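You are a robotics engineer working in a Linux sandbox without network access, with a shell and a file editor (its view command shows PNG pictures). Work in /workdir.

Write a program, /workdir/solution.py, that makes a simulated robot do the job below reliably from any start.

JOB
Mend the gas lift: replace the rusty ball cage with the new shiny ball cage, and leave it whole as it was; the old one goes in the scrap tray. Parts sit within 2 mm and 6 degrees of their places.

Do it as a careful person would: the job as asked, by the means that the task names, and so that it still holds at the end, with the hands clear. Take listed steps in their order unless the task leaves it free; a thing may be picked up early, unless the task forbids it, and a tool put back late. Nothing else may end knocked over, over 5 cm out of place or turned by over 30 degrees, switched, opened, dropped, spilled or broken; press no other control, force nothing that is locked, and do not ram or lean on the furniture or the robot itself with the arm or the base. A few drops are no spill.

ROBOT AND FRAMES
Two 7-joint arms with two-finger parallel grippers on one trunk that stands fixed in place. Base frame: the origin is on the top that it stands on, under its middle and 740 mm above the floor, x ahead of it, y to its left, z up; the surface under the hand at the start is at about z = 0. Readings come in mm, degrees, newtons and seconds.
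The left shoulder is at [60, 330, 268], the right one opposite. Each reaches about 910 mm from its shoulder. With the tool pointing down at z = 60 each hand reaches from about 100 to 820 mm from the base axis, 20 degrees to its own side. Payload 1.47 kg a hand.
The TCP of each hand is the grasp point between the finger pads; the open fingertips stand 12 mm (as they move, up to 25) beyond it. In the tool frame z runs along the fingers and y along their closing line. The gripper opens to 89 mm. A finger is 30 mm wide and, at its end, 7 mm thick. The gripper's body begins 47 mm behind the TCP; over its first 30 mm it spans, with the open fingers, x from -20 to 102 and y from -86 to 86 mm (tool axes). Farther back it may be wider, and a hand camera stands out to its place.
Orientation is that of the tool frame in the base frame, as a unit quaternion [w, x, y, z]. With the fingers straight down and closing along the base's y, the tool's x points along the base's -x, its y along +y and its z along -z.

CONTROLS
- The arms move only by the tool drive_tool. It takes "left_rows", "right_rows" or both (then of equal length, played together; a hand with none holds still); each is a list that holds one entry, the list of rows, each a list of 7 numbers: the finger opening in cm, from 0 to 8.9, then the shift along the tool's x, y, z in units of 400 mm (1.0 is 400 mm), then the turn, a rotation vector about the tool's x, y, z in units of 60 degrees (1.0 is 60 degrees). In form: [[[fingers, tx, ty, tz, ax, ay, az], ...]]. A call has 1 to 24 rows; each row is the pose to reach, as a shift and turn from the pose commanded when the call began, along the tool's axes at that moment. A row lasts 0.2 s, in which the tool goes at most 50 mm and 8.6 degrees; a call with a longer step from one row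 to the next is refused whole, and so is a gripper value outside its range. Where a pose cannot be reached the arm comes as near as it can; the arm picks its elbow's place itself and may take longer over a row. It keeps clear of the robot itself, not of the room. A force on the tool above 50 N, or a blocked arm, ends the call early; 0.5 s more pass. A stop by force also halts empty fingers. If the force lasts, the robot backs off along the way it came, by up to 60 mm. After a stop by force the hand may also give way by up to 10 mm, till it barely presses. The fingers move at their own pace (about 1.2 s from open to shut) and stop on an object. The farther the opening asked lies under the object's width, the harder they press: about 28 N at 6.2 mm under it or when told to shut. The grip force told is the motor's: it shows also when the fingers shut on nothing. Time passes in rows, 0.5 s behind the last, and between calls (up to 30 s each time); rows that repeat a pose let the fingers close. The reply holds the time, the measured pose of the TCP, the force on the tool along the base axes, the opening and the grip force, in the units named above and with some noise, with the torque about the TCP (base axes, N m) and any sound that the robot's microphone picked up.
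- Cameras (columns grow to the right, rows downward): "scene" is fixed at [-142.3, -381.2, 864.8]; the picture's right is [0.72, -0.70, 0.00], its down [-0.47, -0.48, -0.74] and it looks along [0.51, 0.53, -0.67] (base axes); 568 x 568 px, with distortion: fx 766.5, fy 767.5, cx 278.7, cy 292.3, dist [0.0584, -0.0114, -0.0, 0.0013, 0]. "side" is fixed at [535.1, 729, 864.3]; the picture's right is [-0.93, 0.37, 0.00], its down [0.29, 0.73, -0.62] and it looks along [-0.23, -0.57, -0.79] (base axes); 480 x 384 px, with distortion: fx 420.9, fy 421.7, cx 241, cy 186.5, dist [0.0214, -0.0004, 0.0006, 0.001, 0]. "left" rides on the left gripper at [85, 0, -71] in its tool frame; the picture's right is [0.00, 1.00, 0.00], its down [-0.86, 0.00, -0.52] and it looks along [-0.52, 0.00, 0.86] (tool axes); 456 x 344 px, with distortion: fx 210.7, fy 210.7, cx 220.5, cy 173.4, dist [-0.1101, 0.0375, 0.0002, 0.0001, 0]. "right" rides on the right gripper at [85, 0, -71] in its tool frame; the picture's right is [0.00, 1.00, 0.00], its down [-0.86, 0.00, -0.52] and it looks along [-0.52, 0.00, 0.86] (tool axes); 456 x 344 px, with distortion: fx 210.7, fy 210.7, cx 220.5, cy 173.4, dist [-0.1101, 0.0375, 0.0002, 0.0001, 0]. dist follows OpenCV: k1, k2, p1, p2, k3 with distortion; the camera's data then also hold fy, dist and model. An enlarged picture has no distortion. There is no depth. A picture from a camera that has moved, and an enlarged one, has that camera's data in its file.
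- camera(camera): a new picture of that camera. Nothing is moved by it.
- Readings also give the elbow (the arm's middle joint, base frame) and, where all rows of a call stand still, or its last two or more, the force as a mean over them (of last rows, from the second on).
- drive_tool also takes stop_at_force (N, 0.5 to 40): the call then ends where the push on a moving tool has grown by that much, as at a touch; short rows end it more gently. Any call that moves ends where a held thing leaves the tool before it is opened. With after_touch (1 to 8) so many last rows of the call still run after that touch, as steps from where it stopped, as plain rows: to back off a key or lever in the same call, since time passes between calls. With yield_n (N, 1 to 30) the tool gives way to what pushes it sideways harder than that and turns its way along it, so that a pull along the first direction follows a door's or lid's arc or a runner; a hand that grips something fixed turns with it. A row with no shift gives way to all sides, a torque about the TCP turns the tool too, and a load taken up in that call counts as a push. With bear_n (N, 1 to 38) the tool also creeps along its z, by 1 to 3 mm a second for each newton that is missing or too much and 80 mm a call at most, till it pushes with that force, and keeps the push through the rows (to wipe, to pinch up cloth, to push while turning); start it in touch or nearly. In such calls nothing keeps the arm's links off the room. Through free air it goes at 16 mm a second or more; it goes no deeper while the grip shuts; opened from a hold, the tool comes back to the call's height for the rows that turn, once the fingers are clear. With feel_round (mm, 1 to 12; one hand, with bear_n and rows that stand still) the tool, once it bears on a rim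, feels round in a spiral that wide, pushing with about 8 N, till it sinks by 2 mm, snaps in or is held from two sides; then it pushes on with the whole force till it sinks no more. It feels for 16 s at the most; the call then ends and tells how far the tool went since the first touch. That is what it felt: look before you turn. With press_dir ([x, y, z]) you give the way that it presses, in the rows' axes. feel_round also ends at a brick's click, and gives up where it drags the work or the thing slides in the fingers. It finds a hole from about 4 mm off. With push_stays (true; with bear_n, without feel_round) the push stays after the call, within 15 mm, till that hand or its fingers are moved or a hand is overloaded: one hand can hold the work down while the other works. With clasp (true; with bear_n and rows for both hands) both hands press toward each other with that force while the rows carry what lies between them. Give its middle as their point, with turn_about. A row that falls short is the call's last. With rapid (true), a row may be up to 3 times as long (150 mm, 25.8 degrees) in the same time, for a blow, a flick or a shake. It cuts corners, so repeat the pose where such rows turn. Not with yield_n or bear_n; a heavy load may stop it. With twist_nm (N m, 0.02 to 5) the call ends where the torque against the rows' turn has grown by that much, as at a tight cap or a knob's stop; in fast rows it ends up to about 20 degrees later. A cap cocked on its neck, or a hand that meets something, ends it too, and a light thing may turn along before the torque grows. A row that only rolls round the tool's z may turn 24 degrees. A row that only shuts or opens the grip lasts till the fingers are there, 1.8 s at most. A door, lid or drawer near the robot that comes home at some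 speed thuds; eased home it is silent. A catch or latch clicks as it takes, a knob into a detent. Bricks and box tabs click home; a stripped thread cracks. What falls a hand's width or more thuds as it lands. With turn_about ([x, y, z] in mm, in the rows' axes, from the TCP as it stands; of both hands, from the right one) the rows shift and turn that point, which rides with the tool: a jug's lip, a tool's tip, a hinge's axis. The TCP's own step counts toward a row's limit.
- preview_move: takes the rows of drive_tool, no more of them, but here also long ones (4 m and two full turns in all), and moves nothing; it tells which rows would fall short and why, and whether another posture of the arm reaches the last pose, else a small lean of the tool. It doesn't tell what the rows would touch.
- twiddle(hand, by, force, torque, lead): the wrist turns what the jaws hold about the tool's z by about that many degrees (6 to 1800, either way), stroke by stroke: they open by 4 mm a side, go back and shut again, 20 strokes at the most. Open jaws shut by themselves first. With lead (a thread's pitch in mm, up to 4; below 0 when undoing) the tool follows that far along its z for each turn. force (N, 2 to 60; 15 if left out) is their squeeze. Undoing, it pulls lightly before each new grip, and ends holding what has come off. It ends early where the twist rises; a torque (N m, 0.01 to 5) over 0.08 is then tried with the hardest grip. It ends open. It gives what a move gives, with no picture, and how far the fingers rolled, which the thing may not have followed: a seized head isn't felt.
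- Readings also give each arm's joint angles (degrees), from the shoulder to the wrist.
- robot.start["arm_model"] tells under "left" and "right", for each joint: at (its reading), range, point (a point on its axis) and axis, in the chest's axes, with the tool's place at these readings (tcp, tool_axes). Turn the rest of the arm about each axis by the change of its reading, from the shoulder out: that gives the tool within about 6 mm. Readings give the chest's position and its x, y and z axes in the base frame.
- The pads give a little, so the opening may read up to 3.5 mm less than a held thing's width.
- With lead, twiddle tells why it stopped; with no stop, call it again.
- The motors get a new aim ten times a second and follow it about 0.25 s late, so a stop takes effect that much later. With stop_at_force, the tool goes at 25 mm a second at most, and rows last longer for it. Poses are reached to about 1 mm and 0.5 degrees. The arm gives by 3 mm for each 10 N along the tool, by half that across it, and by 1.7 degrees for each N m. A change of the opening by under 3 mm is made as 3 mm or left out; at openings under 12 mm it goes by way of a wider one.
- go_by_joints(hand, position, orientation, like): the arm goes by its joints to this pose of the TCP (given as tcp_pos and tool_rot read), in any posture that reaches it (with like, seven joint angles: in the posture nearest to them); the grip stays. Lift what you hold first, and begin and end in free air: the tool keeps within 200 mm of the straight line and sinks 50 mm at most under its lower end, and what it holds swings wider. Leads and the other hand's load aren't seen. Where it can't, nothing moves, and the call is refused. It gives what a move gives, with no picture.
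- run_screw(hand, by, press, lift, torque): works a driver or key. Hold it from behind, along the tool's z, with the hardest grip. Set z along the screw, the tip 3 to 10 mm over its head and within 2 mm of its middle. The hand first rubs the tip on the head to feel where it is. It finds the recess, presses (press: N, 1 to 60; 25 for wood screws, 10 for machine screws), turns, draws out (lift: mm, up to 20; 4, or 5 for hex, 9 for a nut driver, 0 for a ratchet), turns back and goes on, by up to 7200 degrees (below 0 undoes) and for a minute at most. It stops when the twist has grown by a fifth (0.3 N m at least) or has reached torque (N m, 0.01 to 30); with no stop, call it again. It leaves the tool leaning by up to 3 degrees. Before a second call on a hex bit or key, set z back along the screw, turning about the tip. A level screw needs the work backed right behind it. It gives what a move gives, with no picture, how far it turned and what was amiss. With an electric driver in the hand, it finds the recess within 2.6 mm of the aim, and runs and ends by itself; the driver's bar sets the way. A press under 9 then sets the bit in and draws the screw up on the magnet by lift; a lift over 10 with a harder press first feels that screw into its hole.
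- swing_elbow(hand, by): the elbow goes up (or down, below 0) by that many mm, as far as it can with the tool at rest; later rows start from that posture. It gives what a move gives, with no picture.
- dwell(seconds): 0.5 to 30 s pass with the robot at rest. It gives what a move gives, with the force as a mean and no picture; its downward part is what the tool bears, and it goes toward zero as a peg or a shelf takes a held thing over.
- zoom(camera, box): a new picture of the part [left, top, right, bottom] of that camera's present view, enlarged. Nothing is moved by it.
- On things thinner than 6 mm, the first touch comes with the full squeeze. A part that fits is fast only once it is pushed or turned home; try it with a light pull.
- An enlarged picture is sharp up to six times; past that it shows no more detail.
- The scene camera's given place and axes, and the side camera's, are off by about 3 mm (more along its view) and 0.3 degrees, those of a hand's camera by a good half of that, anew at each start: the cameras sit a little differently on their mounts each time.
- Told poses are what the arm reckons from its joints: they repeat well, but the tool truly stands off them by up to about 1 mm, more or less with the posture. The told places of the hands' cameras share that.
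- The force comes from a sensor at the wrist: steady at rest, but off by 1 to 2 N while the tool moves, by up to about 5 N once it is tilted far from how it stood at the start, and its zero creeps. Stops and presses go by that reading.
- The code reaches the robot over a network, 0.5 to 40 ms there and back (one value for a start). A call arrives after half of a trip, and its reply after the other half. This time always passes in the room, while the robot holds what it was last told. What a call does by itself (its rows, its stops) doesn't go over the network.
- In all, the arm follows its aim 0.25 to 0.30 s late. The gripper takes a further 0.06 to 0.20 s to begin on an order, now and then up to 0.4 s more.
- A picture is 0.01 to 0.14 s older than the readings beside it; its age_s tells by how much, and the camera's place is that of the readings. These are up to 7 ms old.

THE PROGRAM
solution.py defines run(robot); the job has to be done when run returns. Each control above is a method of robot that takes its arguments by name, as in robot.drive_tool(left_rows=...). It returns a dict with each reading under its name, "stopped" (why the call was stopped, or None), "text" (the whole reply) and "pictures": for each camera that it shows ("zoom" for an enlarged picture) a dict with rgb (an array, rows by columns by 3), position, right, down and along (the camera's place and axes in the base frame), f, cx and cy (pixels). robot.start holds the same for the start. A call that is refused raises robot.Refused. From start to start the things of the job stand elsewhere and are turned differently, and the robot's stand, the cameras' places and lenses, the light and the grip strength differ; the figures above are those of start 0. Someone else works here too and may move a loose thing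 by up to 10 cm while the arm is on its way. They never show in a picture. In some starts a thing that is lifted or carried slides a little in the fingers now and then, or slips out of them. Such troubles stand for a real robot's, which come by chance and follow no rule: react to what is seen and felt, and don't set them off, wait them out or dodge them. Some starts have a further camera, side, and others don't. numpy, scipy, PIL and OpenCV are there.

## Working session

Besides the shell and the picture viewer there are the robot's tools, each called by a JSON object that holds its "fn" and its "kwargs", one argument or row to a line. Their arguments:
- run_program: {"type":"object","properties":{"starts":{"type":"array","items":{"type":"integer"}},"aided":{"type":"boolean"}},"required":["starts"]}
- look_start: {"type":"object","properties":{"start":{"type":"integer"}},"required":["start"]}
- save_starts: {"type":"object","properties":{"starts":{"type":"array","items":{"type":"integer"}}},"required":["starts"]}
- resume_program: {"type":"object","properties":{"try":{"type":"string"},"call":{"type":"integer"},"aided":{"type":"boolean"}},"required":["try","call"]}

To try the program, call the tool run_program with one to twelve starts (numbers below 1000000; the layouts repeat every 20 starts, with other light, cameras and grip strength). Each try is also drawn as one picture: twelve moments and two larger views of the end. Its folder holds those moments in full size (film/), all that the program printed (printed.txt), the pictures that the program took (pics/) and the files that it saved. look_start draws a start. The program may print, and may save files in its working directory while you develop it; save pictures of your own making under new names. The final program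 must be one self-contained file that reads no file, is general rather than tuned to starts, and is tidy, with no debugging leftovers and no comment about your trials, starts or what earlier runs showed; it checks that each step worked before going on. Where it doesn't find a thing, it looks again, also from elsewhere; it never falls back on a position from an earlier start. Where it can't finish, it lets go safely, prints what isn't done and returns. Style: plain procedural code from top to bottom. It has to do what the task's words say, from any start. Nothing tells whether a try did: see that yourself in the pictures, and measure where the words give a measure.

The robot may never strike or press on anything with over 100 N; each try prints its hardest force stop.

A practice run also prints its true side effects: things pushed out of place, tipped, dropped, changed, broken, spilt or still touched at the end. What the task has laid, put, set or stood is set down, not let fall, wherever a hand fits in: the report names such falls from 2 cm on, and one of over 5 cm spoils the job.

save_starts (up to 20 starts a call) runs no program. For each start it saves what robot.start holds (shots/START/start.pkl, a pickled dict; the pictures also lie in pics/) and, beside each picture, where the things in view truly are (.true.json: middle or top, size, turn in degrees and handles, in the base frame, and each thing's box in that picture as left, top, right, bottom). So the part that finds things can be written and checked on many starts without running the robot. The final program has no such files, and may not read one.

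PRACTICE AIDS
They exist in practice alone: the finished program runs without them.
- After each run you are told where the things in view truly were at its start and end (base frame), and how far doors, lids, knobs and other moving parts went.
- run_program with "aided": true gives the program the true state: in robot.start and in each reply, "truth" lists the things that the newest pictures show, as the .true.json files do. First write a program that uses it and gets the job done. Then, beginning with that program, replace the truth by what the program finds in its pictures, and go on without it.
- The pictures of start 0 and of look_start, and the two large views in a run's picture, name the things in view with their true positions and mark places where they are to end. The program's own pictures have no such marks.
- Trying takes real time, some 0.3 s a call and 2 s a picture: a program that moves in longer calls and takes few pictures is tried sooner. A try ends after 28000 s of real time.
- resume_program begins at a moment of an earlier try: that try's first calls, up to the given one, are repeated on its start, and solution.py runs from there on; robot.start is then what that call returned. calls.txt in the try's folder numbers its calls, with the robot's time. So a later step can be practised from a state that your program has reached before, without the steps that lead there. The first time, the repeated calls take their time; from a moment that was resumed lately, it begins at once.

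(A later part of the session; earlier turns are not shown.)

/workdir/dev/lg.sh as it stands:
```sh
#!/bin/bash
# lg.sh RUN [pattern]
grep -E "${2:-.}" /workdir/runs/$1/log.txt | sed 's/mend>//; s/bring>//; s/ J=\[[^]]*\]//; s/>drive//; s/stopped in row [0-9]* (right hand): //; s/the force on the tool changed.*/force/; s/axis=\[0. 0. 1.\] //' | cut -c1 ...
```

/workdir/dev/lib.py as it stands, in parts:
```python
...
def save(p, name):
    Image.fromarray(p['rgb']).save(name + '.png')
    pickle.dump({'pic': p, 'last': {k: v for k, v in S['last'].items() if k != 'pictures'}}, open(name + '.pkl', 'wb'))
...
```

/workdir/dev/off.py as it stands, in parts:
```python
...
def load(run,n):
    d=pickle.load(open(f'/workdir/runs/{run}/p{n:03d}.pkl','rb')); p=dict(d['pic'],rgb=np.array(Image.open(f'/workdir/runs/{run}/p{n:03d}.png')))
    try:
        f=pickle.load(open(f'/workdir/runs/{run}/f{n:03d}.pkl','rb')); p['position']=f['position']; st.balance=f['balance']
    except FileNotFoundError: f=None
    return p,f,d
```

View /workdir/pics/a.png

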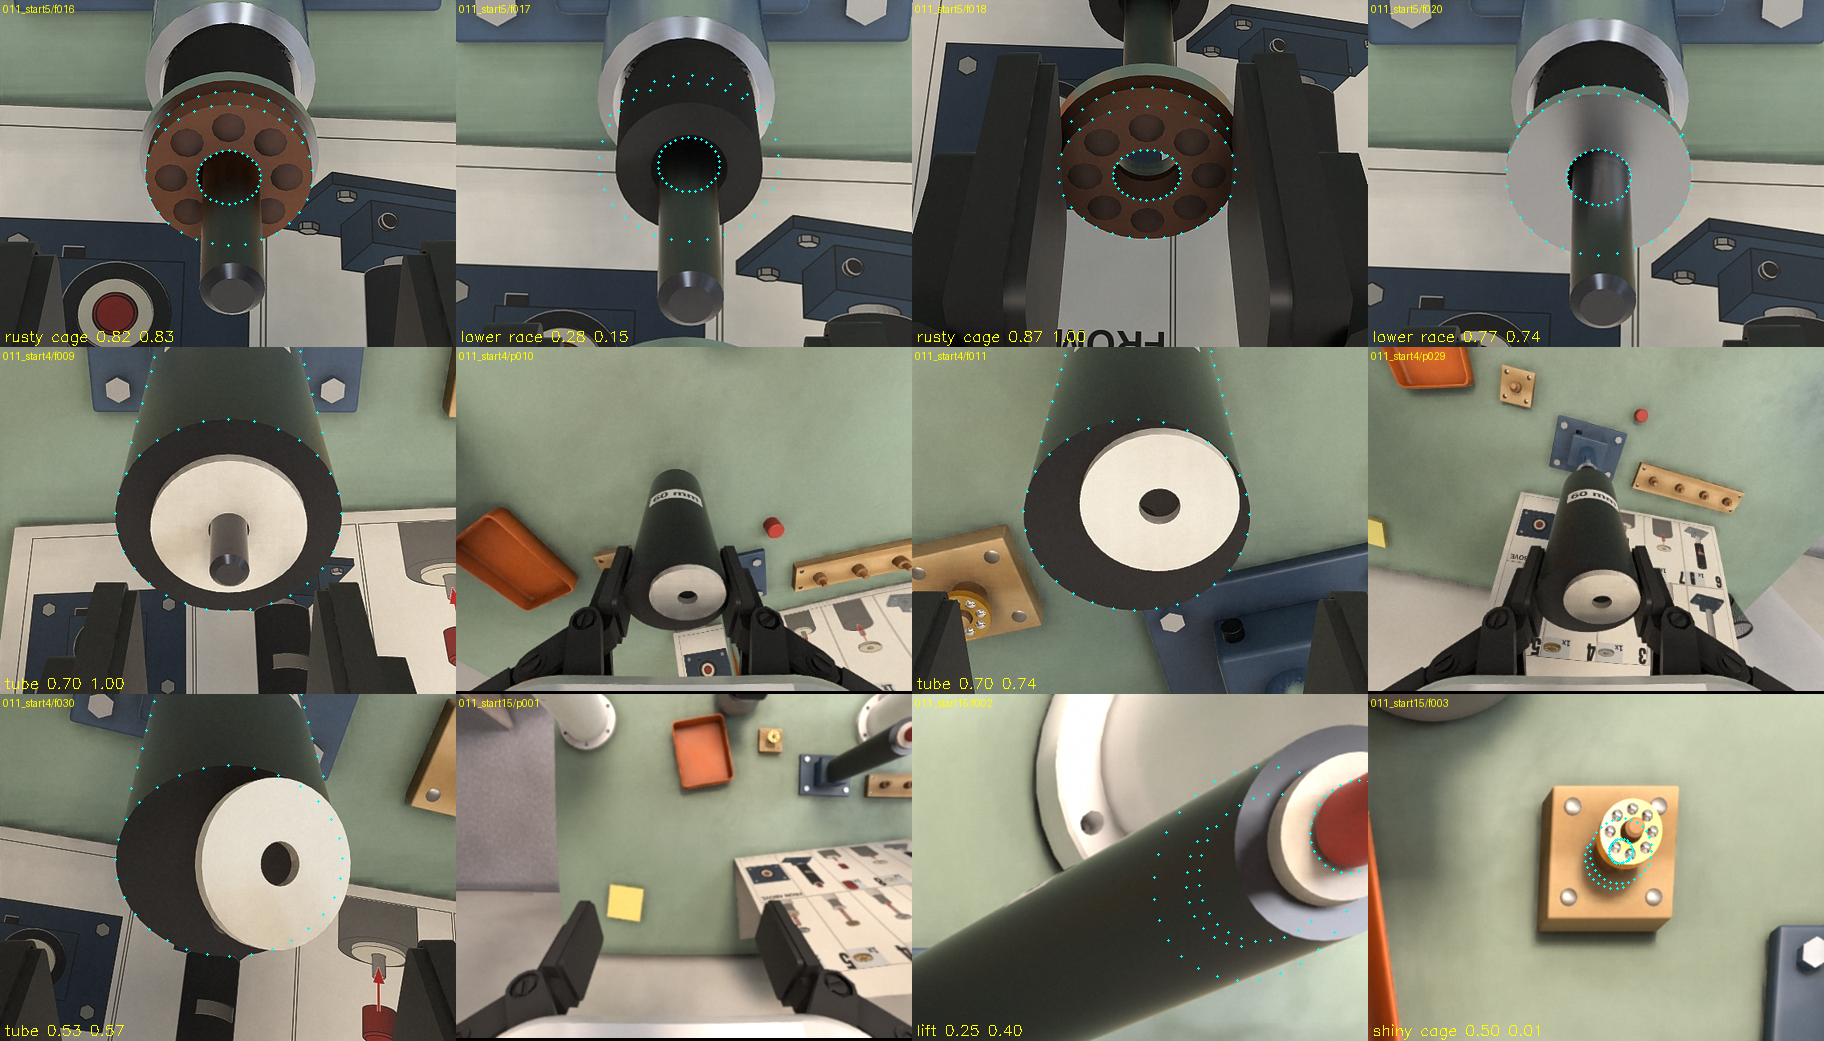

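```bash
cd /workdir; python - <<'E'
import pickle
from PIL import Image
for n in (17,18):
    d=pickle.load(open(f'runs/011_start5/p{n:03d}.pkl','rb')); t=d['truth']; t=t.get('things',t) if isinstance(t,dict) else t
    print(n,d['last']['right_tcp_pos'],[(o['name'],o['centre'],o['tilt'],o['foot_top_z']) for o in t if 'centre' in o and 'a' in o['name'] and o['name']!='leaflet'])
a=Image.open('runs/011_start5/p018.png').crop((70,20,400,260)).resize((990,720),Image.LANCZOS).point(lambda v:int(255*(v/255)**.6))
b=Image.open('runs/011_start5/p022.png').crop((70,20,400,260)).resize((990,720),Image.LANCZOS).point(lambda v:int(255*(v/255)**.6))
W=Image.new('RGB',(1980,720)); W.paste(a,(0,0)); W.paste(b,(990,0)); W.save('pics/a.png')
E
n=$(grep -n "FIT p017" runs/010_start5/log.txt | tail -1 | cut -d: -f1); dev/lg.sh 010_start5 | sed -n "$n,+14p" | grep -E "fingers|move_z";n=$(grep -n "FIT p018" runs/011_start5/log.txt | tail -1 | cut -d: -f1); dev/lg.sh 011_start5 | sed -n "$n,+22p"; dev/lg.sh 011_start4 "g=23" | head -2
```

```text
17 [370.7, -1.5, 240.7] [('bearing race', [375.0, -1.0, 214.0], 1, [212.0, 215.0]), ('shiny ball cage', [305.0, -130.0, 25.0], 0, [22.0, 28.0]), ('end washer', [212.0, -32.0, 127.0], 0, [125.0, 128.0]), ('retaining cap', [293.0, 71.0, 9.0], 0, [0.0, 18.0]), ('scrap tray', [481.0, -171.0, 13.0], 0, [0.0, 25.0])]
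18 [370.2, -0.9, 220.8] [('bearing race', [374.0, -1.0, 194.0], 1, [192.0, 195.0]), ('shiny ball cage', [305.0, -130.0, 25.0], 0, [22.0, 28.0]), ('end washer', [212.0, -32.0, 127.0], 0, [125.0, 128.0]), ('retaining cap', [293.0, 71.0, 9.0], 0, [0.0, 18.0]), ('rusty ball cage', [374.0, -1.0, 198.0], 0, [195.0, 201.0]), ('scrap tray', [481.0, -171.0, 13.0], 0, [0.0, 25.0])]
#119 [134.7] take>set_fingers r p=[372.8, -0.2, 225.1] ypr=[-0.2  0.   0. ] F=[-0.3, -0.3, 0.1] g=32.8/0.1
#124 [140.1] take>lower>move_z r p=[374.9, 0.2, 186.7] ypr=[-0.2  0.   0. ] F=[-0.5, 0.1, 0.3] g=32.8/0.1
#125 [141.8] take>lower>move_z r p=[374.8, 0.4, 181.6] ypr=[-0.2 -0.  -0.1] F=[-0.6, -0.1, 0.3] g=32.8/0.0
#130 [146.8] take>set_fingers r p=[373.8, 0.3, 182.4] ypr=[-0.2 -0.  -0.1] F=[-0.6, -1.4, 0.3] g=23.6/28.3
#131 [148.9] take>move_z r p=[373.7, 0.4, 212.5] ypr=[-0.2  0.   0. ] F=[-1.0, -0.2, 0.3] g=23.6/27.7
#132 [149.9] take>move_z r p=[373.5, 0.1, 226.2] ypr=[-0.2  0.   0. ] F=[-0.2, 0.0, 0.3] g=23.6/28.7
   FIT p018 rusty cage guess=[371.25  -1.   198.85] got=[371.37  -0.7  198.95] axis=[-0. -0.  1.] sharp=0.87 col=1.00
   hang rusty cage [-1.01 -0.19 21.96] -> [-1.13  0.11 21.85] axis [ 0. -0. -1.]
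#116 [134.8] scrap>thread>settle r p=[370.1, -1.0, 216.8] ypr=[ 0.1 -0.   0.2] F=[-0.3, -0.2, 0.4] g=23.6/27.6
#117 [136.8] scrap>thread>lower>move_z r p=[370.7, -0.9, 189.3] ypr=[ 0.2 -0.1  0.3] F=[0.5, 2.1, 0.2] g=23.6/27.9
#118 [138.9] scrap>thread>lower>move_z r p=[370.8, -0.7, 183.3] ypr=[ 0.1 -0.1  0.1] F=[-1.2, -0.8, 4.1] g=23.6/28.1
#119 [140.5] scrap>thread>release>let_go>set_fingers r p=[370.7, -0.7, 183.1] ypr=[ 0.1 -0.   0.1] F=[-0.4, -0.4, 0.3] g=33.5/0.0
#120 [141.8] scrap>thread>release>let_go>move_z r p=[370.1, -1.1, 228.5] ypr=[ 0.1 -0.   0.2] F=[-0.5, -0.3, 0.4] g=33.5/0.1
AGAIN the lower race came up with the rusty cage
#121 [142.8] let_go>set_fingers r p=[370.1, -1.2, 228.5] ypr=[ 0.1 -0.   0.2] F=[-0.6, -0.4, 0.4] g=43.6/0.1
#122 [144.1] let_go>move_z r p=[370.1, -0.9, 273.4] ypr=[ 0.1 -0.1  0.2] F=[-0.1, -0.3, 0.4] g=43.6/0.0
#123 [145.3] locate>inspect>fly r p=[370.9, -1.3, 224.9] ypr=[ 0.1 -0.   0.1] F=[-0.7, -0.2, 0.5] g=43.6/0.0
#124   pic p019 locate>inspect
   FIT p019 rusty cage guess=[371.88  -0.66 161.44] got=[371.44  -0.89 162.06] sharp=0.79 col=0.83
#125 [146.7] take>set_fingers r p=[370.9, -1.3, 225.0] ypr=[ 0.1 -0.   0.2] F=[-0.7, -0.1, 0.5] g=33.5/0.0
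#126 [148.2] take>settle r p=[371.1, -1.0, 192.7] ypr=[ 0.1 -0.   0.1] F=[-0.6, -0.4, 0.4] g=33.5/0.2
#127 [149.2] take>lower>move_z r p=[371.7, -0.9, 189.1] ypr=[ 0.1 -0.   0.2] F=[-0.3, -0.5, 0.4] g=33.5/0.1
#128 [150.9] take>lower>move_z r p=[371.0, -0.8, 183.6] ypr=[ 0.1 -0.   0.2] F=[-0.5, -0.2, 0.2] g=33.2/0.1
#129 [151.9] take>settle r p=[371.1, -0.8, 183.8] ypr=[ 0.1 -0.   0.2] F=[-0.6, -0.1, 0.3] g=33.5/0.1
#130 [153.2] take>set_fingers r p=[371.1, -0.8, 183.7] ypr=[ 0.1 -0.   0.2] F=[-0.6, -0.1, 0.3] g=23.6/28.1
#131 [155.4] take>move_z r p=[371.0, -1.0, 213.9] ypr=[ 0.1 -0.   0.2] F=[-0.5, -0.1, 0.2] g=23.6/28.0
#132 [156.3] take>move_z r p=[370.8, -1.0, 225.3] ypr=[ 0.1 -0.   0.2] F=[-0.3, -0.1, 0.2] g=23.6/28.0
#133 [157.3] scrap>move_z r p=[370.9, -1.1, 240.8] ypr=[ 0.1 -0.1  0.2] F=[-0.5, -0.4, -0.2] g=23.6/27.7
#134   pic p020 scrap
#109 [133.2] take>set_fingers r p=[378.4, -51.3, 183.2] ypr=[-0.2 -0.3  0.2] F=[0.7, 0.7, 0.0] g=23.6/26.7
#110 [135.3] take>move_z r p=[378.1, -51.0, 212.6] ypr=[-0.2 -0.3  0.1] F=[0.9, 0.4, -0.4] g=23.6/26.9
```

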